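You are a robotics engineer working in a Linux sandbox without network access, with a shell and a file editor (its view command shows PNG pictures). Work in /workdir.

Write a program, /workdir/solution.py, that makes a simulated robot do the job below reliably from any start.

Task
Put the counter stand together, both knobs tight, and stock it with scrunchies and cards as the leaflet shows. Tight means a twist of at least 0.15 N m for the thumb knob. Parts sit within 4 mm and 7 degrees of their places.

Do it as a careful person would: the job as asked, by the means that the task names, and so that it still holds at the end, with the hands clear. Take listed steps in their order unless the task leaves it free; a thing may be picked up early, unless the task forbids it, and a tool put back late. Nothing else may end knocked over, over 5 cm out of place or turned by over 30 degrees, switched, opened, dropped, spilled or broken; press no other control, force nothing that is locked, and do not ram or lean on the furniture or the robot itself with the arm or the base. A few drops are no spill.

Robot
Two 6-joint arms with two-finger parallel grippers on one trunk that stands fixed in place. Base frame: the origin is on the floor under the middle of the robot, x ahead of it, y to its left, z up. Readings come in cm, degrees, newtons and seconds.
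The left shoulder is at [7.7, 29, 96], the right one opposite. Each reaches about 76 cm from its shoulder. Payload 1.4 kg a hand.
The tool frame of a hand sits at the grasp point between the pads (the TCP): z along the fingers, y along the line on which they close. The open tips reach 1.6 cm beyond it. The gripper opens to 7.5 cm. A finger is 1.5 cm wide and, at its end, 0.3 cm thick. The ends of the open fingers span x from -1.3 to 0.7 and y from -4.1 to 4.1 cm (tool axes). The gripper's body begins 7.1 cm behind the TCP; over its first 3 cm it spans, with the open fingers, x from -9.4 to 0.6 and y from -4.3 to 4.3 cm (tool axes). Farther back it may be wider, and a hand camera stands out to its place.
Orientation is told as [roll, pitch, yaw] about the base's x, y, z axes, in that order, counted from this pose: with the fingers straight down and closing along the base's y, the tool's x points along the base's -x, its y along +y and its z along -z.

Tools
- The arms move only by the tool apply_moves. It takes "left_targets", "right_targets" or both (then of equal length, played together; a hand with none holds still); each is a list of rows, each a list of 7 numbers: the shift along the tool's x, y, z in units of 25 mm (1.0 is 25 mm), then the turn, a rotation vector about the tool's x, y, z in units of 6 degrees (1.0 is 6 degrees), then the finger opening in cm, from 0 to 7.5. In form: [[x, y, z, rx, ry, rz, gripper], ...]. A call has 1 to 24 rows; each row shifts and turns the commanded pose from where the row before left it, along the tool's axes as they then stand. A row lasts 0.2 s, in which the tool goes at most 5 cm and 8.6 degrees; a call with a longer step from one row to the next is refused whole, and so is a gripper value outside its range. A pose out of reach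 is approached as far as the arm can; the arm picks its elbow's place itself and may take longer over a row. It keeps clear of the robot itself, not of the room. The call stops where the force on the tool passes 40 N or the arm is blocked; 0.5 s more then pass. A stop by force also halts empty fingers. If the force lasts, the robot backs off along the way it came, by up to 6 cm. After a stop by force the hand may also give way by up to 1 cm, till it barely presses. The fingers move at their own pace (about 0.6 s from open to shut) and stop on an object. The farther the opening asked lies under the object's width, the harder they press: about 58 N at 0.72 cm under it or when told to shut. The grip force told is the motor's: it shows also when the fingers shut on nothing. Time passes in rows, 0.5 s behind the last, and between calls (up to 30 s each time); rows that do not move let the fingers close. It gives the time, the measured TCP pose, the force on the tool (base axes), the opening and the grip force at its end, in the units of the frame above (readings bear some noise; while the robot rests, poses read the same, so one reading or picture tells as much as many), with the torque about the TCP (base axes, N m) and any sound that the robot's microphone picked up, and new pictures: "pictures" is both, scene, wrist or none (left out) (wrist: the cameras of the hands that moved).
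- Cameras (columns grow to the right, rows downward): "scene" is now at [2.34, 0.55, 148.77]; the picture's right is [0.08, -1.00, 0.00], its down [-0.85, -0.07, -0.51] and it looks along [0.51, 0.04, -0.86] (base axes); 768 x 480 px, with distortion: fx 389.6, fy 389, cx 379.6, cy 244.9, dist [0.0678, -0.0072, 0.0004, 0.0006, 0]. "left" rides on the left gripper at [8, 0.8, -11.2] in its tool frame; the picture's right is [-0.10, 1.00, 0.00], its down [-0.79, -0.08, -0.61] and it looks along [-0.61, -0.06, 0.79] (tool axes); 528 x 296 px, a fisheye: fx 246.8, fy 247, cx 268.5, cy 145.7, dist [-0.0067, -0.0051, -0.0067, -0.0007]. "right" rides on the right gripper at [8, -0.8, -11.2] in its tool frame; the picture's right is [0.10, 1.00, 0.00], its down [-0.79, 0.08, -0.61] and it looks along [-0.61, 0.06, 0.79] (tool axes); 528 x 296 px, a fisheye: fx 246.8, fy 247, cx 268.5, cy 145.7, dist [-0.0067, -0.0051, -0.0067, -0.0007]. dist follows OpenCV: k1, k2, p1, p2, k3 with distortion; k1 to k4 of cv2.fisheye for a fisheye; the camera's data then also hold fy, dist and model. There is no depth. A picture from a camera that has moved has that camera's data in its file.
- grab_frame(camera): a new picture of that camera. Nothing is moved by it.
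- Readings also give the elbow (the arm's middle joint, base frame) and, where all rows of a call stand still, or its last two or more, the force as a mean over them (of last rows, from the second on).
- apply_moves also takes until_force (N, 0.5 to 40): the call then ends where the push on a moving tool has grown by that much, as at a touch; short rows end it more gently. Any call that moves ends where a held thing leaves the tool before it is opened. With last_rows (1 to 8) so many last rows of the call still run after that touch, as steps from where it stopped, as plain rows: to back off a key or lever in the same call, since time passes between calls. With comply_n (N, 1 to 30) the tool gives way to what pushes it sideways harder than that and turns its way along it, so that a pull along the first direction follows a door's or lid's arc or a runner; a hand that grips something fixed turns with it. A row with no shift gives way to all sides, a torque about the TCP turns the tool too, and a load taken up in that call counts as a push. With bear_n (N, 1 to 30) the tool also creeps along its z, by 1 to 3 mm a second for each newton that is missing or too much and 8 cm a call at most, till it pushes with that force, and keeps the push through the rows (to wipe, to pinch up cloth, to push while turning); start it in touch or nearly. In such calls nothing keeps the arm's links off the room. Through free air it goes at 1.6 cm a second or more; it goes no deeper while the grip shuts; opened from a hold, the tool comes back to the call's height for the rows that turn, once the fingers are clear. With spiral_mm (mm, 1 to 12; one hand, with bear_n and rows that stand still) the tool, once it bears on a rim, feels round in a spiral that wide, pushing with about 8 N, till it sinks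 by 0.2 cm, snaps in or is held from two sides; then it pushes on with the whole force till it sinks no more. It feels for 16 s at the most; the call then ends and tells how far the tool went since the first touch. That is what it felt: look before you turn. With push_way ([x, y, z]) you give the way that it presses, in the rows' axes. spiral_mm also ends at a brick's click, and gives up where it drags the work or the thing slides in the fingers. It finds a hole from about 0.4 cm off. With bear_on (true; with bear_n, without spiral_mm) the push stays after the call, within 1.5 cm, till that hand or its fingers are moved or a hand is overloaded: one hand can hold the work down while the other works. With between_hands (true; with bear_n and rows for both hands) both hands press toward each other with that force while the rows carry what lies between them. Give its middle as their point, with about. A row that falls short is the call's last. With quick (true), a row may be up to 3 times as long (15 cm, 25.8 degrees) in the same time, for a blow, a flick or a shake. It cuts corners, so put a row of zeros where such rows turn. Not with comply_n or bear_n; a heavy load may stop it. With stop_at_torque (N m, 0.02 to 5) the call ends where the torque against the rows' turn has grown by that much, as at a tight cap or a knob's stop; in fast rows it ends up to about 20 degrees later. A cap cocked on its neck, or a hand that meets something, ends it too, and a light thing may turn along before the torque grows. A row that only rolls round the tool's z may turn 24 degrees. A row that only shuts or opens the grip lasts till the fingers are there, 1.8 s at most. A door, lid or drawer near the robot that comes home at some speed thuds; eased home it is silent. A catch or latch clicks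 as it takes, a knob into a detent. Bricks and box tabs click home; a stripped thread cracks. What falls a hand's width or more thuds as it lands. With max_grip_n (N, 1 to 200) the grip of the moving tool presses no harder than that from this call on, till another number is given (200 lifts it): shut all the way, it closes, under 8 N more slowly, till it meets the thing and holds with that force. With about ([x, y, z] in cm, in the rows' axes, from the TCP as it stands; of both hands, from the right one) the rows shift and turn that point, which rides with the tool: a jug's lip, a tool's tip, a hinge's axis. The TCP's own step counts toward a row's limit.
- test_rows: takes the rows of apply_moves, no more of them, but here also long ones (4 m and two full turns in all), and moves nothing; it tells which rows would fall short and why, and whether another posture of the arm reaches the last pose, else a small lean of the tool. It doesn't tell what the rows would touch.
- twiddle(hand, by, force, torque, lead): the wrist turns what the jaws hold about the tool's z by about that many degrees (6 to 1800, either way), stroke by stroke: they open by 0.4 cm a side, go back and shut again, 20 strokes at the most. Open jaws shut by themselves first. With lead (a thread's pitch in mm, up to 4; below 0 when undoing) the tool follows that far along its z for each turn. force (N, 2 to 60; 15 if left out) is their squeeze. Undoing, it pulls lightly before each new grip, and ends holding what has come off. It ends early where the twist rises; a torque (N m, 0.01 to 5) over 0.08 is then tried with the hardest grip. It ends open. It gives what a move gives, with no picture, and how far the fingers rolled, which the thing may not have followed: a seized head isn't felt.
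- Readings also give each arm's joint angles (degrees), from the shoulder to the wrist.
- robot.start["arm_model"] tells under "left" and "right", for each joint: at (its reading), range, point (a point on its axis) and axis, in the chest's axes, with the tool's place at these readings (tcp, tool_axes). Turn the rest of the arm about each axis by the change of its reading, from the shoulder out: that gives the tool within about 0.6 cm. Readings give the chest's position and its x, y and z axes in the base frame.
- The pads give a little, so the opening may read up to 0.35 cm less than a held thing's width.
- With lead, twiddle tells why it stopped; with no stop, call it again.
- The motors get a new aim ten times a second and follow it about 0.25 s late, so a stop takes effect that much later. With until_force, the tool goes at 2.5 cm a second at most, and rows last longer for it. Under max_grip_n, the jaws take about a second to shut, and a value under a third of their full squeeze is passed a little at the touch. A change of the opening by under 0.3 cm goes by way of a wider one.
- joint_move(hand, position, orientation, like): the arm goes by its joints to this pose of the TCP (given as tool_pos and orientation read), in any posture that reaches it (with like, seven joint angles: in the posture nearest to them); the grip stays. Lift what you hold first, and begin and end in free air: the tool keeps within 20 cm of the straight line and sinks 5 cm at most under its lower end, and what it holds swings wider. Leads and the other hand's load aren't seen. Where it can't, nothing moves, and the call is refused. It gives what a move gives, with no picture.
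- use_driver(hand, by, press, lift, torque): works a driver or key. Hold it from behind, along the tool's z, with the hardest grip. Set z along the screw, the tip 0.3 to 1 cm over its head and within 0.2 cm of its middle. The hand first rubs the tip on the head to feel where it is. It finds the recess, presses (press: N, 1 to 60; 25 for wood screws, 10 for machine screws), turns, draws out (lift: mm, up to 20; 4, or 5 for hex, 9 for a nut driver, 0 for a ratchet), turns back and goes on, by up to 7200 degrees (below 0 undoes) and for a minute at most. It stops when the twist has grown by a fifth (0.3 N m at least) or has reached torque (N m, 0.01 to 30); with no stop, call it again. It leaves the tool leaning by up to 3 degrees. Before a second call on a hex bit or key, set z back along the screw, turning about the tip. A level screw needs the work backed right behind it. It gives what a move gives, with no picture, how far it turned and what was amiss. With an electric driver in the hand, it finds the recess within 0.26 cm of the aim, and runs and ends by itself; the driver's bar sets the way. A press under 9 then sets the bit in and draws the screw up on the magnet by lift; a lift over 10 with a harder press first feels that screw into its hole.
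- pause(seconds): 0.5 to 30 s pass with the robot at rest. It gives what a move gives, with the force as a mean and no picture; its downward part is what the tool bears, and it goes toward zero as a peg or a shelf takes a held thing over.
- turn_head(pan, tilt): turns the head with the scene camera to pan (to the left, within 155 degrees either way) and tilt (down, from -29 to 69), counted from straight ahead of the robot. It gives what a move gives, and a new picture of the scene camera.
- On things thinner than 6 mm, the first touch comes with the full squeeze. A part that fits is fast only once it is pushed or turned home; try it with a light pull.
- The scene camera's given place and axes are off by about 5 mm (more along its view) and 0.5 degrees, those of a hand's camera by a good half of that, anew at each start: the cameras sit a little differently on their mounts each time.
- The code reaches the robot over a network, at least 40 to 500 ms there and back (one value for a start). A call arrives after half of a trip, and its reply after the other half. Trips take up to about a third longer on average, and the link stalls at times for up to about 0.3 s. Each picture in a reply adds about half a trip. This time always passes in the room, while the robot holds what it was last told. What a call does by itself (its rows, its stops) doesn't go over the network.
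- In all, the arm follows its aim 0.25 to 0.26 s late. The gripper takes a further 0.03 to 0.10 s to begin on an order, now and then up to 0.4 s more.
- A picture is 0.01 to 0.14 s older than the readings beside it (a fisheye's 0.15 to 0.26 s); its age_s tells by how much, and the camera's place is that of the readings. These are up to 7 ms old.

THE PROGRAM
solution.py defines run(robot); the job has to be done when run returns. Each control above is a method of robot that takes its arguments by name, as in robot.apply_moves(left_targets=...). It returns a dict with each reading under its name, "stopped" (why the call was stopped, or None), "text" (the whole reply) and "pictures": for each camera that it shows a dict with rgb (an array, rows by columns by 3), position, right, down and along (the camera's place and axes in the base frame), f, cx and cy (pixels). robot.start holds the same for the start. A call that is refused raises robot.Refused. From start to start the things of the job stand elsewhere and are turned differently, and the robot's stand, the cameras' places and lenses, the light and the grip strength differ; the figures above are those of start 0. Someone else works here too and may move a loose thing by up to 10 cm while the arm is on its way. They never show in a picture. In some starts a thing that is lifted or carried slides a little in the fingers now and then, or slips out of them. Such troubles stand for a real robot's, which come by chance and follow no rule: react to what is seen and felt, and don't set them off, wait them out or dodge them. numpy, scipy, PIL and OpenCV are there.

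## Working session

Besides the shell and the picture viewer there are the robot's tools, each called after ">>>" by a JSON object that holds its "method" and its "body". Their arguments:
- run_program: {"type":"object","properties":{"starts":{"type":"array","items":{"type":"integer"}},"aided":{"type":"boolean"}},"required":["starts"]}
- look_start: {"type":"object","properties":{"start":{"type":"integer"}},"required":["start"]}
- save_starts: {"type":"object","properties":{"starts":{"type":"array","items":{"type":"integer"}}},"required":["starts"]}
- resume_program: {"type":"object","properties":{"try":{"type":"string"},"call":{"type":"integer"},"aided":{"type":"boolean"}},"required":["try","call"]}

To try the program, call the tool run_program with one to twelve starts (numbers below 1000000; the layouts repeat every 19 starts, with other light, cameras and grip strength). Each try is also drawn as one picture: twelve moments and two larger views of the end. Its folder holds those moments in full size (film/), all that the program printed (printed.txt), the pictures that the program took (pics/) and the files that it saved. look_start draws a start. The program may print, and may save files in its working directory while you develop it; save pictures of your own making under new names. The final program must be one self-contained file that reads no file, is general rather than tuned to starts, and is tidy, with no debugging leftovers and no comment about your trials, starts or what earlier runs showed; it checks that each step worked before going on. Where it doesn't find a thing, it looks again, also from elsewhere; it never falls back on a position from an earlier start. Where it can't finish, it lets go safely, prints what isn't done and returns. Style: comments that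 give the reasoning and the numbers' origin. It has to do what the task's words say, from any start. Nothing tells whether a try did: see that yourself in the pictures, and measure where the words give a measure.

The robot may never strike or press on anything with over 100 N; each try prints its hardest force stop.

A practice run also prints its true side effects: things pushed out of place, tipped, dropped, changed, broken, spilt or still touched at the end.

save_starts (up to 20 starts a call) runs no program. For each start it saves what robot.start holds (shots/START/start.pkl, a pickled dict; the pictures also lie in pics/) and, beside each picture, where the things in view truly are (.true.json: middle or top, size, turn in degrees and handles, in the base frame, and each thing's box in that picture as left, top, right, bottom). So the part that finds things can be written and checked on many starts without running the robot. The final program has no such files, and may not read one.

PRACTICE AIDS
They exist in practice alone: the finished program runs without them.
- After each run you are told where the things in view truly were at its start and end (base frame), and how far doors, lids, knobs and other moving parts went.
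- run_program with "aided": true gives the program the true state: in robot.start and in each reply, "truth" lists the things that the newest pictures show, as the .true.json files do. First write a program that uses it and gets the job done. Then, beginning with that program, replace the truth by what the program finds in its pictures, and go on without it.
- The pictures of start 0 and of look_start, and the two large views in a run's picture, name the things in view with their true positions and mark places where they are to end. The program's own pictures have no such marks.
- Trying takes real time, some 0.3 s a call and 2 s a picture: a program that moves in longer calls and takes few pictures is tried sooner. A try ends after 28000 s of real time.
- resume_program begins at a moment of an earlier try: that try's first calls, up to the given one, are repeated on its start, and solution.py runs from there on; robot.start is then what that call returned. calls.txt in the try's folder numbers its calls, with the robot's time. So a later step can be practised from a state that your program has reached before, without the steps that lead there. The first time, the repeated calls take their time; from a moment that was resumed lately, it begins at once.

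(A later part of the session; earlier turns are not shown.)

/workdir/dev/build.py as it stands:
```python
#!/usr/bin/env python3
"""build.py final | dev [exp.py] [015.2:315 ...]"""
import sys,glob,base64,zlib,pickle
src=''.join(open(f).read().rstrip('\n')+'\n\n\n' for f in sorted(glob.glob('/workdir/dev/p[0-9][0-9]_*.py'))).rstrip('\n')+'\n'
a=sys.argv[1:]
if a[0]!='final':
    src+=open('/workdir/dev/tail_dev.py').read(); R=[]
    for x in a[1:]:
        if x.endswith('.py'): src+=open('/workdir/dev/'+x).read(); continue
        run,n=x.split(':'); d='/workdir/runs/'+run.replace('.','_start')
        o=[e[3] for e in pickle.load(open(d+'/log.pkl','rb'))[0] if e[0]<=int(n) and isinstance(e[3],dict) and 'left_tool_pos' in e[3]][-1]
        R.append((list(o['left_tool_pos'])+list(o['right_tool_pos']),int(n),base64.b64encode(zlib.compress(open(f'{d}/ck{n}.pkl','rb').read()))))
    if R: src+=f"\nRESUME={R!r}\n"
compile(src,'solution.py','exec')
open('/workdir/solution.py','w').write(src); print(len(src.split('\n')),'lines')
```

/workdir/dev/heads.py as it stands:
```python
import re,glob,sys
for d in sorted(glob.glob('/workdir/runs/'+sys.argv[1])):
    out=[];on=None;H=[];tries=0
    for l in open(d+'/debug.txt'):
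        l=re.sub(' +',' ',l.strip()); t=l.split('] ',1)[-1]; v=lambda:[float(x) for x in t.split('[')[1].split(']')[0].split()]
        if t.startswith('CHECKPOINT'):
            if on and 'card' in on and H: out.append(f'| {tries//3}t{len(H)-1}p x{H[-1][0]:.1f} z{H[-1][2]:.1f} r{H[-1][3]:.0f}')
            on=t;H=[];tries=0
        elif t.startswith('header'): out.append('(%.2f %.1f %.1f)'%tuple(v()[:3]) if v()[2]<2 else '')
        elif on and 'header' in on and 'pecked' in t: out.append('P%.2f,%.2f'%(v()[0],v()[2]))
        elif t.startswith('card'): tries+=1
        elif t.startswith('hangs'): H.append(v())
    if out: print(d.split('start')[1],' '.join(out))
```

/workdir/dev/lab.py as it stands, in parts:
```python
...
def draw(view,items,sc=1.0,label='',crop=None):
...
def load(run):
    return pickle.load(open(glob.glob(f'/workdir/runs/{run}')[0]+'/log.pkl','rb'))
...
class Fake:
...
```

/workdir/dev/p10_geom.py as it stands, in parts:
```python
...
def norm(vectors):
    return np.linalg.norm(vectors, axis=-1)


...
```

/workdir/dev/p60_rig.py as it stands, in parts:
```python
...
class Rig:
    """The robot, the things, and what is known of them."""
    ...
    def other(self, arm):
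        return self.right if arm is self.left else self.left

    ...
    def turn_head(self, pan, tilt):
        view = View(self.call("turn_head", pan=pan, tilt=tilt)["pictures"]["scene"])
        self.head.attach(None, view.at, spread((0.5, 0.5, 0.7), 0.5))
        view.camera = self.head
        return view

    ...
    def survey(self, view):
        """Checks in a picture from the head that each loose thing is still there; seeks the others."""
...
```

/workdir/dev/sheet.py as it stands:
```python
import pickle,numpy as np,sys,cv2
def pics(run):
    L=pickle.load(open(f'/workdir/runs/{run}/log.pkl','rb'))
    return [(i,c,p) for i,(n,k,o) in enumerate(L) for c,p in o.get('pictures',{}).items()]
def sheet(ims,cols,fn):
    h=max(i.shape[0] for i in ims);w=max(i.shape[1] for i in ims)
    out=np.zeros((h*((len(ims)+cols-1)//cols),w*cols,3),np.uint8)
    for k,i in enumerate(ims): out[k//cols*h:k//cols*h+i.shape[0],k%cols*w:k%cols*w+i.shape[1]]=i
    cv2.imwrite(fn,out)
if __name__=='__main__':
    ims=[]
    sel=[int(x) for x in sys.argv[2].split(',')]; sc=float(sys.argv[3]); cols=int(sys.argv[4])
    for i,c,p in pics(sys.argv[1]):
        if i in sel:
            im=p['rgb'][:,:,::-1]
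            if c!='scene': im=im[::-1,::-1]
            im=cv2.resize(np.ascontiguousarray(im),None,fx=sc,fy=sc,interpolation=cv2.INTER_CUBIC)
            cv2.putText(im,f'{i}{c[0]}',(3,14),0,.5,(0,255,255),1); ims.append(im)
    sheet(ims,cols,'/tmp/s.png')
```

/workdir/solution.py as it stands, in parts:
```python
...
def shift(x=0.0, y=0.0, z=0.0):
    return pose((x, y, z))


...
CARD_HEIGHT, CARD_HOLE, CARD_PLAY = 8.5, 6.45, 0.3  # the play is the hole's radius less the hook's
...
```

```bash
cd /workdir/dev; cat p40_world.py | sed -n 1,150p; grep -n "class Fit" -A75 p20_vision.py
```

```text
# ---------------------------------------------------------------- what is where
# One Kalman filter holds the poses of all things together with the errors of the arms
# and cameras. Every outline that is fitted in any picture improves them all, so the
# arms calibrate themselves, and two cameras on one part give its pose in depth too.

class Filter:
    def __init__(self):
        self.nodes = []
        self.doubt = np.zeros((240, 240))

    def enrol(self, node, doubt):
        """Gives a node six places in the state, and returns them."""
        slot = slice(6 * len(self.nodes), 6 * len(self.nodes) + 6)
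        self.nodes.append((node, slot))
        self.doubt[slot, slot] = doubt
        return slot

    def observe(self, view, node, shape, cover, rough=0.0, jolt=None, starts=()):
        """Fits the node's shape in the view and, if it is there, learns from that.

        `jolt` is the covariance of a move that the node may have made unnoticed, perhaps to one
        of `starts`. It is believed only where that matches clearly better.
        """
        view.at, guess = view.camera.at, node.at
        rates = node.rates() - twist_map(inv(view.at) @ guess) @ view.camera.rates()
        # Blur and shading shift a whole outline by some tenths of a millimetre, and swell it
        # by as much, which looks like being nearer.
        size, eye = norm(np.ptp(shape.corners(), axis=0)), np.r_[(inv(guess) @ view.at)[:3, 3], 0, 0, 0]
        bias = 0.001 * norm(eye) + rough / 3
        doubt = (rates @ self.doubt @ rates.T + spread(bias, 1.5 * bias / size / DEG)
                 + np.outer(eye, eye) * (0.004 * norm(eye) / size) ** 2)
        fit = Fit(view, shape, guess, doubt, cover, rough)
        if jolt is not None and fit.due > 5 and (not fit.good or starts and fit.due - fit.evidence > 8):
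            other = Fit(view, shape, guess, doubt + jolt, cover, rough, starts)
            if other.good and (not fit.good or other.evidence > fit.evidence + 10 and other.match > fit.match + 0.05):
                fit, doubt = other, doubt + jolt
                node.loosen(jolt)
        if fit.good:
            gain = self.doubt @ rates.T @ fit.stiffness
            self.doubt -= gain @ (doubt - fit.doubt) @ gain.T
            self.doubt = (self.doubt + self.doubt.T) / 2
            for each, slot in self.nodes:
                each.nudge(gain[slot] @ twist_to(guess, fit.at))
            view.at = view.camera.at
        return fit


class Node:
    """A frame of uncertain pose `local` on a parent frame, or in the room."""

    def __init__(self, belief, parent, local, doubt):
        self.belief, self.parent, self.local = belief, parent, local
        self.slot = belief.enrol(self, doubt)

    @property
    def at(self):
        return self.parent.at @ self.local if self.parent else self.local

    def rates(self):
        """The frame's twist for a unit change of each number of the state."""
        out = twist_map(self.local) @ self.parent.rates() if self.parent else np.zeros((6, len(self.belief.doubt)))
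        out[:, self.slot] += np.eye(6)
        return out

    def nudge(self, twist):
        self.local = moved(self.local, twist)

    def loosen(self, doubt, keep=1.0):
        self.belief.doubt[self.slot] *= keep
        self.belief.doubt[:, self.slot] *= keep
        self.belief.doubt[self.slot, self.slot] += doubt

    def attach(self, parent, local, doubt):
        self.parent, self.local = parent, local
        self.loosen(doubt, keep=0.0)


class Numbers:
    """Six plain unknowns of the filter."""

    def __init__(self, belief, values, deviations):
        self.values = np.array(values, float)
        self.slot = belief.enrol(self, np.diag(np.square(deviations)))

    def nudge(self, change):
        self.values += change


def level_spread(at, cm, degrees, up=0.02, tilt=0.1):
    """Covariance for a pose that may slide and turn on a level surface."""
    axes = twist_map(pose(axes=at[:3, :3]))
    return axes @ spread((cm, cm, up), (tilt, tilt, degrees)) @ axes.T


class Thing(Node):
    """A part. Its state is "lost", "loose" (on the table or in the rack), "held" or "home"."""

    def __init__(self, belief, kind, colour):
        super().__init__(belief, None, np.eye(4), spread(0, 0))
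        self.kind, self.colour, self.state, self.fallen = kind, colour, "lost", False
        self.shape, self.rests = KINDS[kind][0](colour), KINDS[kind][1]
        self.middle = self.shape.solids[0][1].min(0) + np.ptp(self.shape.solids[0][1], axis=0) / 2
        self.rough = 0.2 if kind == "scrunchie" else 0.0
        self.round = kind in ("post", "scrunchie", "knob")
        skin = np.r_[self.shape.corners(), self.shape.pieces[:, 0]]
        self.skin = skin[np.unique(np.rint(skin / 1.5), axis=0, return_index=True)[1]]

    def __str__(self):
        return f"{self.colour} {self.kind}"

    @property
    def centre(self):
        return put(self.at, self.middle)

    def sliding(self, at, cm, degrees, up=0.02, tilt=0.1):
        """level_spread about the thing's middle; a round thing's spin does not matter."""
        back = twist_map(shift(*-self.middle))
        doubt = back @ level_spread(at, cm, degrees, up, tilt) @ back.T
        if self.round:
            doubt[5] = doubt[:, 5] = 0
        return doubt + spread(0, 0)

    def jolt(self, cm, degrees):
        """Covariance of a move that the thing is free to make."""
        if self.state == "held":  # it slides and swings in the plane of the pads
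            doubt = twist_map(self.local) @ spread((cm, 0.02, cm), (0.3, degrees, 0.3)) @ twist_map(self.local).T
        elif self.parent:
            doubt = spread(cm / 2, degrees)
        else:
            return self.sliding(self.at, cm, degrees)
        if self.round:
            doubt[5] = doubt[:, 5] = 0
        return doubt + spread(0, 0)


class Plan:
    """A view laid flat on the table, CELL cm to a cell, to search for things from scratch."""

    CELL = 0.4
    GRID = np.dstack(np.meshgrid(np.arange(12, 88, CELL), np.arange(-76, 86, CELL)))

    def __init__(self, view, cover, table, level=TABLE):
        self.view, self.cover, self.level = view, cover, level
        self.on_table = table.gap(np.insert(self.GRID, 2, level, 2).reshape(-1, 3)).reshape(self.GRID.shape[:2]) < -1.5
        self.unknown = view.hidden.copy()
        coarse = np.dstack(np.meshgrid(*(np.arange(0.5, n, 2) for n in view.hidden.shape[::-1])))
        eye = view.at[:3, 3]
        ground = view.on_level(coarse, level + 0.3)
        covered = np.zeros(coarse.shape[:2], np.uint8)
        rays = unit(ground - eye)
303:class Fit:
304-    """The pose `at` of a shape that best explains a view, given a guess and its covariance.
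305-
306-    A random search on blurred colour maps gets within a pixel or two; least squares on
307-    the sharp edges does the rest. `due` is the length of outline that should show, in
308-    pieces, `match` the share of it that was found, and `evidence` the found less the missing.
309-    `rough` is how far, in cm, a true outline may stray from the shape's. `starts` are
310-    further poses to try.
311-    """
312-
313-    def __init__(self, view, shape, guess, doubt, cover, rough=0.0, starts=()):
314-        self.view, self.shape, self.guess, self.stiffness = view, shape, guess, np.linalg.inv(doubt)
315-        self.cover = cover.near(np.vstack([put(guess, shape.corners()), view.at[:3, 3]]), 2)
316-        self.at, self.doubt, self.match, self.due = guess, doubt, 0.0, 0.0
317-        rough *= view.focal[0] / norm(guess[:3, 3] - view.at[:3, 3])
318-        self.search(doubt)
319-        results = []
320-        # The search may settle on a neighbouring edge, so the guess itself gets its chance too.
321-        for self.at in [self.at] * (self.at is not guess) + [guess, *starts]:
322-            for reach, slack in ((4, 1.5), (3, 0.8), (2.5, 0.5)):
323-                self.refine(reach + round(rough), slack + rough, 1 + rough)
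324-            results.append((self.due * (2 * self.match - 1), self.match, self.due, self.at, self.doubt))
325-            if self.match > 0.75 and not starts:
326-                break
327-        self.evidence, self.match, self.due, self.at, self.doubt = max(results, key=lambda result: result[0])
328-        away = twist_to(guess, self.at)
329-        self.surprise = away @ self.stiffness @ away
330-        self.good = self.due > 5 and self.match > 0.5 and self.surprise < 30
331-
332-    def search(self, doubt):
333-        random = np.random.default_rng(0)
334-        for _ in range(7):
335-            outline = Outline(self.view, self.shape, self.at, self.cover)
336-            if not len(outline.pixels):
337-                return
338-            wander = np.sqrt(((outline.flow @ doubt) * outline.flow).sum() / len(outline.pixels))
339-            if wander < 1.5:
340-                return
341-            twists = random.standard_normal((600, 6)) @ np.linalg.cholesky(doubt).T * 1.2
342-            twists[0] = 0
343-            score = outline.scores(twists, 1.5 if wander < 7 else 3 if wander < 16 else 6)
344-            away = twists + twist_to(self.guess, self.at)
345-            score = score / max(score.max(), 0.4) - 0.004 * ((away @ self.stiffness) * away).sum(1)
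346-            best = twists[np.argsort(-score)[:25]]
347-            self.at = moved(self.at, best[0])
348-            doubt = 0.6 * np.cov(best.T) + 0.03 * doubt
349-
350-    def refine(self, reach, slack, error):
351-        """One round of matching edges. Neighbours err together, hence a whole pixel of error."""
352-        outline = Outline(self.view, self.shape, self.at, self.cover)
353-        if not len(outline.pixels):
354-            self.match = self.due = 0.0
355-            return
356-        offset, trust, blended = outline.edges(reach)
357-        rate = np.einsum("nk,nki->ni", outline.normals, outline.flow)
358-        away, step = twist_to(self.guess, self.at), np.zeros(6)
359-        for _ in range(6):
360-            weight = outline.weights * trust / (1 + ((offset - rate @ step) / slack) ** 2) / error ** 2
361-            self.doubt = np.linalg.inv((rate.T * weight) @ rate + self.stiffness)
362-            step = self.doubt @ (rate.T @ (weight * offset) - self.stiffness @ away)
363-        self.at = moved(self.at, step)
364-        found = (abs(offset - rate @ step) < 1.3 * error) & (trust > 0.15)
365-        self.due = outline.weights @ np.where(blended & ~found, 0.25, 1)
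366-        self.match = outline.weights @ found / self.due
367-
368-
```

```bash
cd /workdir/dev; cat fr.py; cat lab.py; ./fr.py -c 2 -s 1.5 036.21:37 036.30:38 036.22:808 036.29:779
```

```text
#!/usr/bin/env python3
"""fr.py [-s scale] [-c cols] [-n name] [-w cropw] run:n,n-m ... ; prints the fits of things matching -p"""
from show import *
import argparse
P=argparse.ArgumentParser(); P.add_argument('-s',type=float,default=1); P.add_argument('-c',type=int,default=3); P.add_argument('-n'); P.add_argument('-p'); P.add_argument('-w',type=int,default=160); P.add_argument('x',nargs='+'); A=P.parse_args()
ims=[]
for x in A.x:
    run,sel=x.split(':'); run=run.replace('.','_start'); S=set()
    for s in sel.split(','):
        s=[int(v) for v in s.split('-')]; S|=set(range(s[0],s[-1]+1))
    for im in frames(run,S,A.s,A.n,A.w): cv2.putText(im,run.split('start')[1],(3,30),0,.45,(0,255,255),1); ims.append(im)
    if A.p: print(run,' '.join(f"{b['n']}{b['cam'][0]}:{b['name'].split()[-1][:2]} m{b['match']:.2f} d{b['due']:.0f} s{b['surprise']:.0f}|" for b in pickle.load(open(f'/workdir/runs/{run}/log.pkl','rb'))[1] if b['n'] in S and any(p in b['name'] for p in A.p.split(',')) and b['due']>0))
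sheet(ims,A.c,'/tmp/s.png'); print(len(ims))
import sys,pickle,glob,json,time
sys.path.insert(0,'/workdir/dev')
from sheet import sheet
for f in sorted(glob.glob('/workdir/dev/p[0-9][0-9]_*.py')): exec(compile(open(f).read(),f,'exec'))
np.set_printoptions(precision=2,suppress=True,linewidth=200)
def draw(view,items,sc=1.0,label='',crop=None):
    im=cv2.resize(view.rgb[:,:,::-1].astype(np.uint8),None,fx=sc,fy=sc,interpolation=cv2.INTER_CUBIC)
    for shape,at,col in items:
        o=Outline(view,shape,at,Shape())
        for p in o.pixels:
            x,y=np.rint((p+.5)*sc-.5).astype(int); im[y:y+1+(sc>2),x:x+1+(sc>2)]=col
    if crop is not None:
        (x,y),w,h=crop; im=cv2.getRectSubPix(im,(int(w*sc),int(h*sc)),(float(x*sc),float(y*sc)))
    if view.fisheye: im=im[::-1,::-1]
    im=np.ascontiguousarray(im); cv2.putText(im,label,(3,14),0,.5,(0,255,255),1)
    return im
def true_pose(t):
    n=t['name'];c=np.array(t['centre'])
    if 'upright' in n: return pose(c)@turn(EZ,t['yaw']+180)@turn(EY,90)@shift(z=-8.6)
    return shift(c[0],c[1],t['foot_top_z'][0])@turn(EZ,t['yaw']+90)
def rect(v,T,xs,ys,ppc,label=''):
    """picture of the plane z=0 of frame T; x to the right, y up; grid ticks each cm"""
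    X,Y=np.meshgrid(np.arange(xs[0],xs[1],1/ppc),np.arange(ys[1],ys[0],-1/ppc))
    im=cv2.remap(v.rgb,v.project(put(T,np.dstack([X,Y,0*X]))).astype(np.float32),None,cv2.INTER_CUBIC).clip(0,255).astype(np.uint8)[:,:,::-1].copy()
    for x in range(int(np.ceil(xs[0])),int(xs[1])+1):
        for y in range(int(np.ceil(ys[0])),int(ys[1])+1):
            cv2.circle(im,(int(round((x-xs[0])*ppc)),int(round((ys[1]-y)*ppc))),2 if x%5==0 and y%5==0 else 1,(0,0,255) if x==0 or y==0 else (255,0,0),-1)
    cv2.putText(im,label,(3,14),0,.5,(0,255,255),1)
    return im
def load(run):
    return pickle.load(open(glob.glob(f'/workdir/runs/{run}')[0]+'/log.pkl','rb'))
def reading(o,h):
    return pose(o[h+'_tool_pos'],Rotation.from_euler('xyz',o[h+'_orientation'],degrees=True).as_matrix())@tool_axes(0)
def track(L,h):
    """yields n, commanded poses of the call, reading"""
    aim=None
    for n,name,k,o in L:
        if not isinstance(o,dict): continue
        if name=='joint_move' and k['hand']==h:
            aim=pose(k['position'],Rotation.from_euler('xyz',k['orientation'],degrees=True).as_matrix())@tool_axes(0); yield n,[aim],reading(o,h),o
        elif name=='apply_moves' and h+'_targets' in k and aim is not None:
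            A=[]
            for r in k[h+'_targets']:
                aim=moved(aim,np.r_[np.array(r[:3])*2.5,np.array(r[3:6])*6*DEG]); A.append(aim)
            yield n,A,reading(o,h),o
class Fake:
    Refused=Exception
def ck(run,n,robot=None):
    class U(pickle.Unpickler):
        def persistent_load(s,i): return robot if i=='robot' else globals()[i]
    return U(open(glob.glob(f'/workdir/runs/{run}')[0]+f'/ck{n}.pkl','rb')).load()
def pic(run,n,cam=None):
    d=glob.glob(f'/workdir/runs/{run}')[0]; L=load(run)[0]
    o=[e[3] for e in L if e[0]==n and isinstance(e[3],dict)][0]; cam=cam or list(o['pictures'])[0]
    nums=sorted({int(f.split('/')[-1].split('_')[0]) for f in glob.glob(d+'/pics/*.png')})
    ent=[e[0] for e in L if isinstance(e[3],dict) and e[3].get('pictures')]
    fn=dict(zip(ent[::-1],nums[::-1]))[n]
    return {**o['pictures'][cam],'rgb':cv2.imread(f'{d}/pics/{fn:03d}_{cam}.png')[:,:,::-1]}
def explain(view,shape,at,cover,sc=4,w=140,h=70,label=''):
    o=Outline(view,shape,at,cover); e=o.edges(2.5); off,tr=e[:2]
    im=cv2.resize(view.rgb[:,:,::-1].astype(np.uint8),None,fx=sc,fy=sc,interpolation=cv2.INTER_CUBIC)
    for i,(p,n,a,t) in enumerate(zip(o.pixels,o.normals,off,tr)):
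        P=lambda p: tuple(np.rint((p+.5)*sc-.5).astype(int))
        if t>.15: cv2.line(im,P(p),P(p+a*n),(0,255,255),1)
        cv2.circle(im,P(p),1,(255,0,0) if t>.15 and abs(a)<1.3 else (0,200,0) if len(e)>2 and e[2][i]>.5 else (0,0,255),-1)
    c=(o.pixels.min(0)+o.pixels.max(0))/2
    im=cv2.getRectSubPix(im,(int(w*sc),int(h*sc)),(float(c[0]*sc),float(c[1]*sc)))
    im=np.ascontiguousarray(im[::-1,::-1] if view.fisheye else im); cv2.putText(im,label,(3,14),0,.5,(0,255,255),1)
    return im
def pics(run):
    d=glob.glob(f'/workdir/runs/{run}')[0]; L=load(run)[0]
    nums=sorted({int(f.split('/')[-1].split('_')[0]) for f in glob.glob(d+'/pics/*.png')})
    ent=[e[0] for e in L if isinstance(e[3],dict) and e[3].get('pictures')]
    fn=dict(zip(ent[::-1],nums[::-1]))
    for n,name,k,o in L:
        if isinstance(o,dict):
            if o.get('pictures'): o={**o,'pictures':{c:{**p,'rgb':cv2.imread(f'{d}/pics/{fn[n]:03d}_{c}.png')[:,:,::-1]} for c,p in o['pictures'].items()}}
            yield n,name,k,o
def surveyed(run):
    it=pics(run); f=Fake(); f.start=next(it)[3]; r=Job(f)
    for n,name,k,o in it:
        for a in r.arms: a.note(o)
        if name=='turn_head': break
    f.turn_head=lambda **k:o
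    v=r.turn_head(0,0); r.survey(v); return r,v
4
```

View /tmp/s.png

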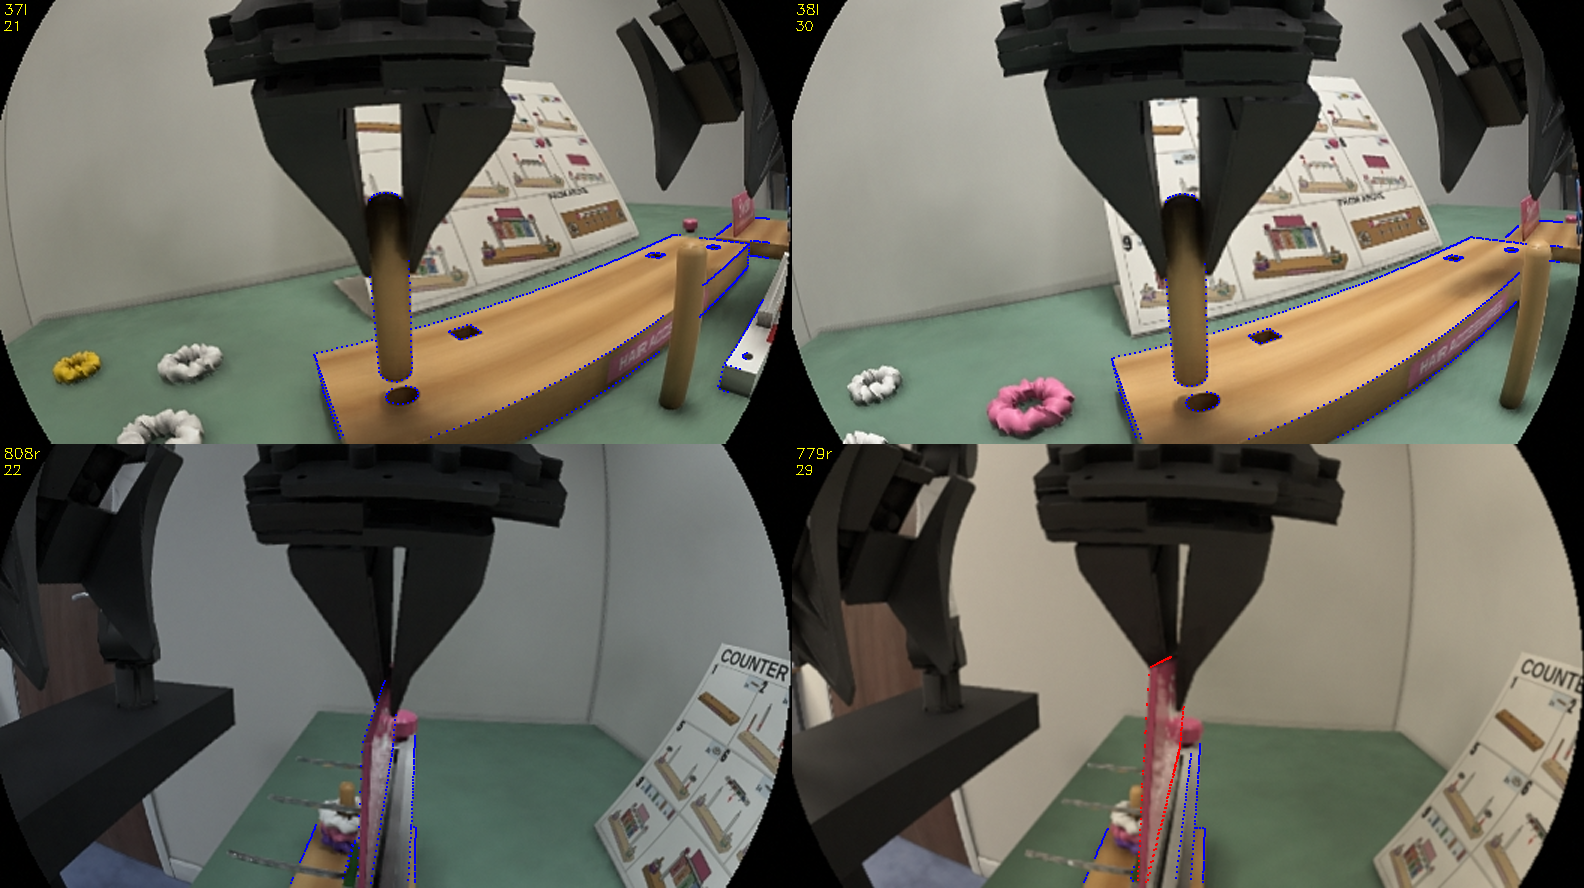

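```bash
cd /workdir/dev; ./E <<'E'
sub("""            if other.good and (not fit.good or other.evidence > fit.evidence + 10 and other.match > fit.match + 0.05):
""","""            if other.good and (not starts or fit.surprise > 30 or other.match > fit.match + 0.15):
""")
sub("(not fit.good or starts and fit.due - fit.evidence > 8)","(not fit.good or starts and fit.match < 0.85)")
sub("""pieces, `match` the share of it that was found, and `evidence` the found less the missing.
    `rough` is how far, in cm, a true outline may stray from the shape's. `starts` are
    further poses to try.""","""pieces, and `match` the share of it that was found. `rough` is how far, in cm, a true
    outline may stray from the shape's. `starts` are further poses to try.""")
sub("self.evidence, self.match, self.due, self.at, self.doubt = max","_, self.match, self.due, self.at, self.doubt = max")
E
cat t_survey.py; sed -n 150,260p p40_world.py; ls /workdir/shots/100 /workdir/shots/100/pics; (OMP_NUM_THREADS=1 timeout 500 python3 t_survey.py '023_*' '036_*' 2>&1 | cut -c1-250)
```

```text
exec(open('/workdir/dev/lab.py').read())
from multiprocessing import Pool
def one(run):
    it=pics(run); f=Fake(); f.start=next(it)[3]; r=Rig(f); t0=time.time()
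    for n,name,k,o in it:
        for a in r.arms: a.note(o)
        if name=='turn_head': break
    f.turn_head=lambda **k:o
    v=r.turn_head(0,0); r.survey(v)
    print(run,round(time.time()-t0,1),[str(t) for t in r.things if t.state=='lost'],' '.join(f"{t.kind[:2]}{r.observe(v,t).match*10:.0f}{'L'*int(t.kind in('post','knob') and t.at[2,2]<.5)}" for t in r.things if t.state!='lost'))
    return draw(v,[(t.shape,t.at,(255,0,0)) for t in r.things if t.state!='lost'],1.0,run,crop=((384,215),520,280))
if __name__=='__main__':
    runs=[d.split('/')[-1] for p in sys.argv[1:] for d in sorted(glob.glob('/workdir/runs/'+p))]
    with Pool(2) as p: sheet(p.map(one,runs),3,'/tmp/s.png')
        rays = unit(ground - eye)
        for planes, corners in cover.solids:
            towards = unit(corners.mean(0) - eye)
            near = rays @ towards >= (unit(corners - eye) @ towards).min()
            covered[near] |= Shape(solids=[(planes, corners)]).entry(eye, ground[near]) < 1
        self.unknown |= cv2.dilate(cv2.resize(covered, self.unknown.shape[::-1]), disc(1))
        self.levels = {}

    def flat(self, image, height):
        if height not in self.levels:
            self.levels[height] = self.view.project(np.insert(self.GRID, 2, self.level + height, 2))
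        # The top of a tall thing may show in front of a thing that is already known.
        unsure = np.maximum(0.35, 0.8 * image * (height > 3))
        return sample(np.where(self.unknown, unsure, image), self.levels[height])

    def candidates(self, thing, lying, count):
        """Poses at which the thing's footprint is of its colour and the rim round it is not."""
        corners = put(lying, thing.shape.solids[0][1])
        middle, top = put(lying, thing.middle) * (1, 1, 0), corners[:, 2].max()
        # What shows the colour at all heights of the thing is its footprint, free of parallax.
        image = self.view.colour(thing.colour)
        if thing.kind in ("rack", "card"):
            image = (image + 1 - self.view.colour("table")) / 2
        heights = ((0.4, 0.6) if thing.kind in ("scrunchie", "knob") else (0.6, 1.0) if thing.colour == "white"
                   else (0.18, 0.5, 0.85))
        print_ = np.min([self.flat(image, round(top * part, 1)) for part in heights], 0)
        radius = int(norm((corners - middle)[:, :2]).max() / self.CELL) + 5
        yaws = [0] if thing.round and lying[2, 2] > 0.5 else range(-90, 90, 5)
        scores = []
        for yaw in yaws:
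            outline = put(turn(EZ, yaw), corners - middle)[:, :2] / self.CELL + radius
            inner = np.zeros((2 * radius + 1,) * 2, np.float32)
            cv2.fillConvexPoly(inner, cv2.convexHull(np.rint(outline * 16).astype(np.int32)), 1, shift=4)
            rim = cv2.dilate(inner, disc(3)) - cv2.dilate(inner, disc(1))
            if thing.rough:  # a ring: its hole counts as rim
                cv2.circle(inner, (radius, radius), 3, 0, -1)
                cv2.circle(rim, (radius, radius), 2, 4, -1)
            inner = cv2.GaussianBlur(inner, (3, 3), 0) ** 4
            scores.append(cv2.filter2D(print_, -1, inner / inner.sum() - rim / rim.sum()))
        best = np.max(scores, 0) * self.on_table
        for _ in range(count):
            cell = np.unravel_index(best.argmax(), best.shape)
            if best[cell] < 0.28:
                return
            yaw = yaws[np.argmax([score[cell] for score in scores])]
            for flip in (0,) if len(yaws) == 1 or thing.kind == "rack" else (0, 180):
                yield best[cell], shift(*self.GRID[cell], self.level) @ turn(EZ, yaw + flip) @ shift(*-middle) @ lying
            best[norm(self.GRID - self.GRID[cell]) < radius * self.CELL / 2] = 0

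    def find(self, thing):
        """The best fit of the thing anywhere on the table, or None."""
        found = []
        for rank, lying in enumerate(thing.rests if thing.fallen else thing.rests[:1]):
            for score, guess in self.candidates(thing, lying, 4):
                doubt = thing.sliding(guess, 0.6, 2, tilt=6 if thing.fallen else 0.1)
                fit = Fit(self.view, thing.shape, guess, doubt, self.cover, thing.rough)
                if fit.match > 0.5 and fit.due > 5 and self.cover.gap(put(fit.at, [thing.middle]))[0] > 0:
                    found.append((score + fit.match + 0.3 * (end_evidence(self.view, thing, fit.at) - rank), fit))
        return max(found, key=lambda pair: pair[0])[1] if found else None


def end_evidence(view, thing, at):
    """How much the marks that tell a thing's ends apart speak for this pose, from 0 to 1."""
    def look(image, points):
        return sample(image, view.project(put(at, points))[None])[0]

    if thing.kind == "upright":  # the stud is darker than what lies beside it
        light = look(view.light, [(0, y, z) for y in (0, -0.9, 0.9) for z in (15.9, 16.3, 16.7)])
        return np.clip((light[3:].mean() - light[:3].mean()) / 0.3, 0, 1)
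    if thing.kind == "rail":
        return np.mean([look(view.colour(label), [(-1.1, y + dy, RAIL_TOP) for dy in (-0.6, 0, 0.6)]).max()
                        for label, y in HOOKS.items()])
    if thing.kind == "plinth":
        return look(view.colour("dark"), [(x, side * y, PLINTH_TOP) for x, y in (SQUARE_SOCKET, ROUND_SOCKET)
                                          for side in (-1, 1)]).mean()
    return 0.0


def largest_patch(mask):
    _, labels, stats, _ = cv2.connectedComponentsWithStats(mask.astype(np.uint8))
    return labels == 1 + stats[1:, 4].argmax() if len(stats) > 1 else labels > 0


def find_table(view):
    """The space over the table top, and the wall that runs close along its left edge."""
    green = cv2.morphologyEx((view.colour("table") > 0.7).astype(np.uint8), cv2.MORPH_OPEN, disc(2))
    green &= largest_patch(cv2.dilate(green, disc(15)))  # things may cut the green in two
    points = view.on_level(np.argwhere(green)[::3, ::-1], TABLE)
    bounds = {yaw: np.percentile(put(turn(EZ, -yaw), points), [0.2, 99.8], axis=0).T for yaw in range(-12, 13)}
    yaw = min(bounds, key=lambda yaw: np.ptp(bounds[yaw][0]))
    xs, ys = bounds[yaw][0] - (0, 4), bounds[yaw][1]  # the strip along the back wall is out of reach anyway
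    return [box(None, *sides, (0, 200)).placed(turn(EZ, yaw)) for sides in ((xs, ys), ((-50, 150), (ys[1], 200)))]


def find_leaflet(view, table):
    """A solid round the leaflet: the widest pale patch on the table, leaning back from its foot."""
    plan = Plan(view, Shape(), table)
    pale = (view.light > view.table_light - 0.1) & (norm(view.chroma - np.float32((0.21, 0.06))) < 0.11)
    pale = cv2.morphologyEx((plan.flat(pale.astype(np.float32), 0) > 0.5).astype(np.uint8), cv2.MORPH_CLOSE, disc(2))
    points = plan.GRID[largest_patch(pale * plan.on_table)]
    foot = cv2.convexHull(points[points[:, 0] < points[:, 0].min() + 12].astype(np.float32))[:, 0]
    foot = cv2.approxPolyDP(foot, 0.5, True)[:, 0]
    # It is 28 cm high and leans back by more than 12 cm.
    return solid(None, [(x + back, y, TABLE + up) for x, y in foot for back, up in ((0, 0), (12, 28), (20, 0))])


/workdir/shots/100:
pics
start.pkl

/workdir/shots/100/pics:
000_left.json
000_left.png
000_left.true.json
000_right.json
000_right.png
000_right.true.json
000_scene.json
000_scene.png
000_scene.true.json
023_start0 4.1 [] pl10 ra10 he10 ca7 ca8 ca8 ca7 ra8 up10 up10 sc10 sc10 sc10 sc10 sc10 sc10 kn8 kn10 po10 po10
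023_start1 4.0 [] pl9 ra10 he10 ca8 ca6 ca7 ca8 ra8 up10 up10 sc10 sc10 sc10 sc10 sc10 sc10 kn10 kn8 po10 po10
023_start10 3.7 [] pl10 ra9 he9 ca8 ca8 ca8 ca8 ra8 up10 up10 sc10 sc10 sc10 sc10 sc10 sc10 kn10 kn10 po10 po9
036_start19 3.8 [] pl10 ra10 he9 ca7 ca7 ca8 ca7 ra8 up10 up10 sc10 sc10 sc10 sc10 sc10 sc10 kn8 kn10 po10 po10
036_start20 3.7 [] pl9 ra9 he9 ca8 ca6 ca8 ca7 ra7 up10 up10 sc10 sc10 sc10 sc9 sc10 sc10 kn10 kn10 po10 po10
036_start21 3.9 [] pl9 ra10 he9 ca7 ca6 ca8 ca7 ra8 up10 up10 sc10 sc10 sc10 sc10 sc10 sc10 kn10 kn10 po10 po10
036_start25 4.0 [] pl9 ra10 he7 ca7 ca8 ca8 ca7 ra9 up10 up10 sc10 sc10 sc10 sc10 sc9 sc10 kn10 kn10 po10 po9
036_start26 3.9 [] pl9 ra10 he10 ca7 ca7 ca8 ca8 ra9 up10 up10 sc10 sc10 sc10 sc10 sc10 sc10 kn8 kn8 po10 po10
036_start27 3.9 [] pl9 ra9 he10 ca9 ca9 ca8 ca8 ra9 up10 up10 sc10 sc10 sc10 sc10 sc10 sc10 kn10 kn10 po10 po10
023_start16 4.0 [] pl9 ra8 he10 ca8 ca8 ca8 ca8 ra8 up10 up10 sc10 sc10 sc10 sc10 sc10 sc10 kn8 kn8 po10 po9
023_start17 4.0 [] pl9 ra10 he10 ca7 ca8 ca8 ca7 ra7 up10 up10 sc10 sc10 sc10 sc10 sc10 sc10 kn10 kn10 po10 po8
023_start7 3.9 [] pl9 ra10 he10 ca8 ca8 ca8 ca8 ra8 up10 up10 sc10 sc10 sc10 sc10 sc10 sc10 kn9 kn9 po9 po10
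036_start22 3.8 [] pl9 ra9 he10 ca7 ca8 ca8 ca7 ra9 up10 up10 sc10 sc10 sc10 sc10 sc10 sc10 kn9 kn10 po10 po10
036_start23 3.7 [] pl9 ra10 he9 ca7 ca8 ca7 ca8 ra8 up10 up10 sc10 sc10 sc10 sc10 sc10 sc10 kn10 kn10 po10 po10
036_start24 4.1 [] pl9 ra8 he10 ca8 ca8 ca8 ca8 ra9 up10 up10 sc10 sc10 sc10 sc10 sc10 sc10 kn10 kn10 po10 po10
036_start28 4.0 [] pl9 ra9 he10 ca7 ca8 ca8 ca7 ra8 up10 up10 sc10 sc10 sc10 sc10 sc10 sc10 kn7 kn10 po9 po10
036_start29 3.7 [] pl10 ra9 he10 ca8 ca8 ca8 ca8 ra8 up10 up10 sc10 sc10 sc10 sc10 sc10 sc10 kn10 kn10 po9 po9
036_start30 3.9 [] pl9 ra10 he9 ca7 ca7 ca8 ca7 ra8 up10 up10 sc10 sc10 sc10 sc10 sc10 sc10 kn7 kn7 po10 po10
```

```bash
cd /workdir/dev; cat > t_shots.py <<'E'
from lab import *
from multiprocessing import Pool
def one(s):
    f=Fake(); f.start=pickle.load(open(f'/workdir/shots/{s}/start.pkl','rb')); r=Rig(f)
    f.turn_head=lambda **k:f.start
    v=r.turn_head(0,0); r.survey(v)
    T=json.load(open(f'/workdir/shots/{s}/pics/000_scene.true.json')); T=T['things'] if isinstance(T,dict) else T
    out=[]
    for t in r.things:
        c=[x for x in T if t.kind in x['name'] and (t.kind not in('card','scrunchie') or t.colour in x['name'])]
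        if t.state=='lost':
            if len(c)>=len([u for u in r.things if str(u)==str(t)]): out.append('LOST '+str(t))
        elif c:
            d=min(norm(np.subtract(x['centre'],t.centre)[:2]) for x in c)
            if d>2.2 and len(c)>=len([u for u in r.things if str(u)==str(t)]): out.append(f'{t} {d:.1f}')
    return s,sum(t.state!='lost' for t in r.things),len(T),out
if __name__=='__main__':
    with Pool(2) as p:
        for o in p.map(one,range(int(sys.argv[1]),int(sys.argv[2]))): print(*o)
E
python3 -c "
import json;T=json.load(open('/workdir/shots/100/pics/000_scene.true.json'));print(type(T)); print([t['name'] for t in (T if isinstance(T,list) else T['things'])])"; OMP_NUM_THREADS=1 timeout 500 python3 t_shots.py 100 120
```

```text
<class 'dict'>
['stand plinth', 'stand upright', 'scrunchie post', 'stand upright', 'scrunchie post', 'hook rail', 'header card', 'hang card', 'hang card', 'hang card', 'hang card', 'stand scrunchie', 'stand scrunchie', 'stand scrunchie', 'stand scrunchie', 'stand scrunchie']
100 17 16 []
101 16 16 []
102 18 16 []
103 17 16 []
104 17 16 []
105 16 16 ['LOST pink header', 'white rail 28.5']
106 15 16 ['white rail 2.8', 'LOST wood post']
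107 15 16 ['white rail 2.7']
108 18 16 ['white rail 2.5']
109 18 16 ['white rail 3.3']
110 20 16 ['white rail 3.3']
111 20 16 ['white rail 2.8']
112 14 16 ['white rail 2.6', 'LOST wood post']
113 16 16 ['white rail 3.3']
114 16 16 ['white rail 3.0']
115 18 16 []
116 16 16 ['white rail 2.5']
117 17 16 []
118 11 16 ['LOST pink header', 'white rail 44.6']
119 16 16 ['white rail 3.3']
```

```bash
cd /workdir/dev; cat > a_.py <<'E'
from lab import *
ims=[]
for s in (105,118,106,112):
    f=Fake(); f.start=pickle.load(open(f'/workdir/shots/{s}/start.pkl','rb')); r=Rig(f)
    f.turn_head=lambda **k:f.start
    v=r.turn_head(0,0); r.survey(v)
    print(s,[str(t) for t in r.things if t.state=='lost'])
    ims.append(draw(v,[(t.shape,t.at,(255,0,0)) for t in r.things if t.state!='lost'],1.0,str(s),crop=((384,200),768,400)))
sheet(ims,2,'/tmp/s.png')
E
OMP_NUM_THREADS=1 python3 a_.py
```

```text
105 ['pink header', 'red card', 'purple scrunchie', 'yellow scrunchie']
118 ['wood rack', 'pink header', 'red card', 'orange card', 'green card', 'blue card', 'purple scrunchie', 'pink scrunchie', 'yellow scrunchie']
106 ['pink scrunchie', 'white scrunchie', 'yellow scrunchie', 'white scrunchie', 'wood post']
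112 ['purple scrunchie', 'pink scrunchie', 'white scrunchie', 'teal scrunchie', 'white scrunchie', 'wood post']
```

View /tmp/s.png

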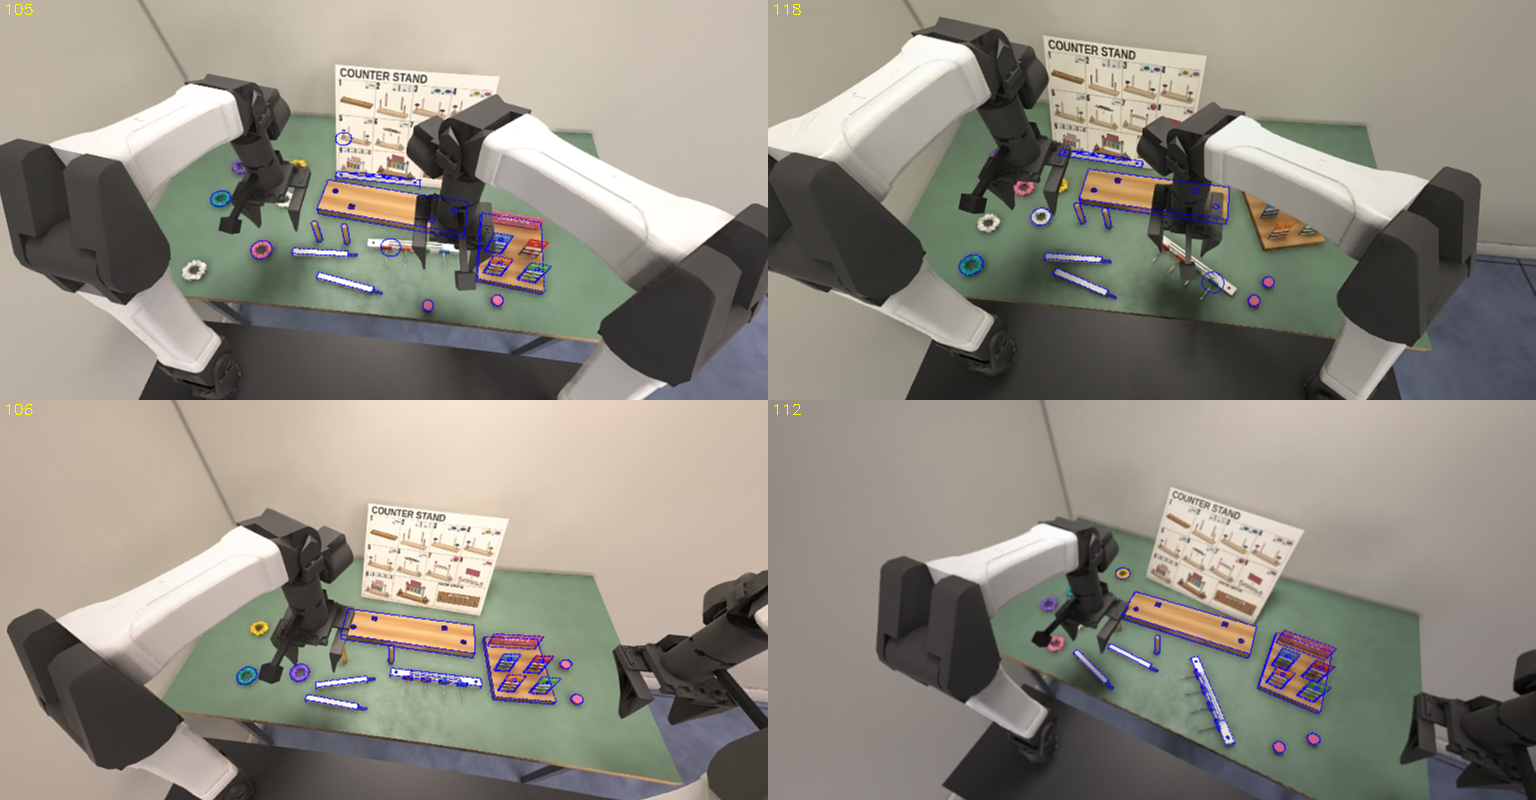

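```bash
cd /workdir/dev; python3 heads.py '036*' | cut -c1-260 | head -40; ./E <<'E'
sub("tips = [shift(-0.1, 0, CARD_HOLE)","tips = [shift(-0.25, 0, CARD_HOLE)")
E
./build.py dev; python3 -m pyflakes /workdir/solution.py 2>&1 | head
```

```text
21   (-0.04 0.0 -0.0) (-0.03 0.0 -0.1) | 1t1p x0.3 z-0.1 r-4 | 1t1p x0.3 z-0.1 r3 | 1t1p x0.2 z-0.0 r0 | 1t1p x0.2 z0.0 r0
22   (-0.26 0.5 1.0)   (0.33 0.2 1.1)   (-0.03 -0.0 0.2) (-0.05 -0.0 -0.1) | 1t1p x0.4 z-0.1 r0 | 1t1p x0.4 z-0.1 r-3 | 1t1p x0.1 z-0.1 r-1 | 1t1p x0.0 z-0.1 r-0
23   (-0.02 -0.0 0.0) (-0.03 -0.0 -0.1) | 1t1p x0.5 z-0.1 r0 | 1t1p x0.2 z-0.1 r4 | 1t1p x0.1 z-0.1 r-1 | 1t1p x0.1 z-0.1 r-3
24   (0.07 0.0 -0.1) (0.01 0.1 -0.1) | 1t1p x0.1 z-0.0 r-5 | 1t1p x0.2 z-0.0 r-2 | 1t1p x0.2 z-0.0 r-5 | 1t1p x0.1 z0.0 r-1
26   (0.02 0.0 -0.0) (0.01 0.0 -0.1) | 1t1p x0.3 z-0.1 r-1
27   (0.04 0.1 -0.1) (-0.03 0.1 -0.1) | 1t1p x0.3 z-0.1 r-1 | 1t1p x0.4 z-0.1 r-4 | 1t1p x0.1 z0.0 r5 | 1t1p x0.1 z-0.0 r0
29   (0.31 0.4 1.1)   (0.19 0.3 1.1)   (0.50 0.1 1.1)   (0.60 0.1 0.4)
30   (-0.00 0.1 -0.1) (0.01 0.1 -0.1) | 1t1p x0.1 z-0.0 r-3 | 1t1p x0.3 z-0.1 r0 | 1t1p x0.3 z0.0 r-1 | 1t1p x0.3 z0.1 r-2
2380 lines
python3.13: No module named pyflakes
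```

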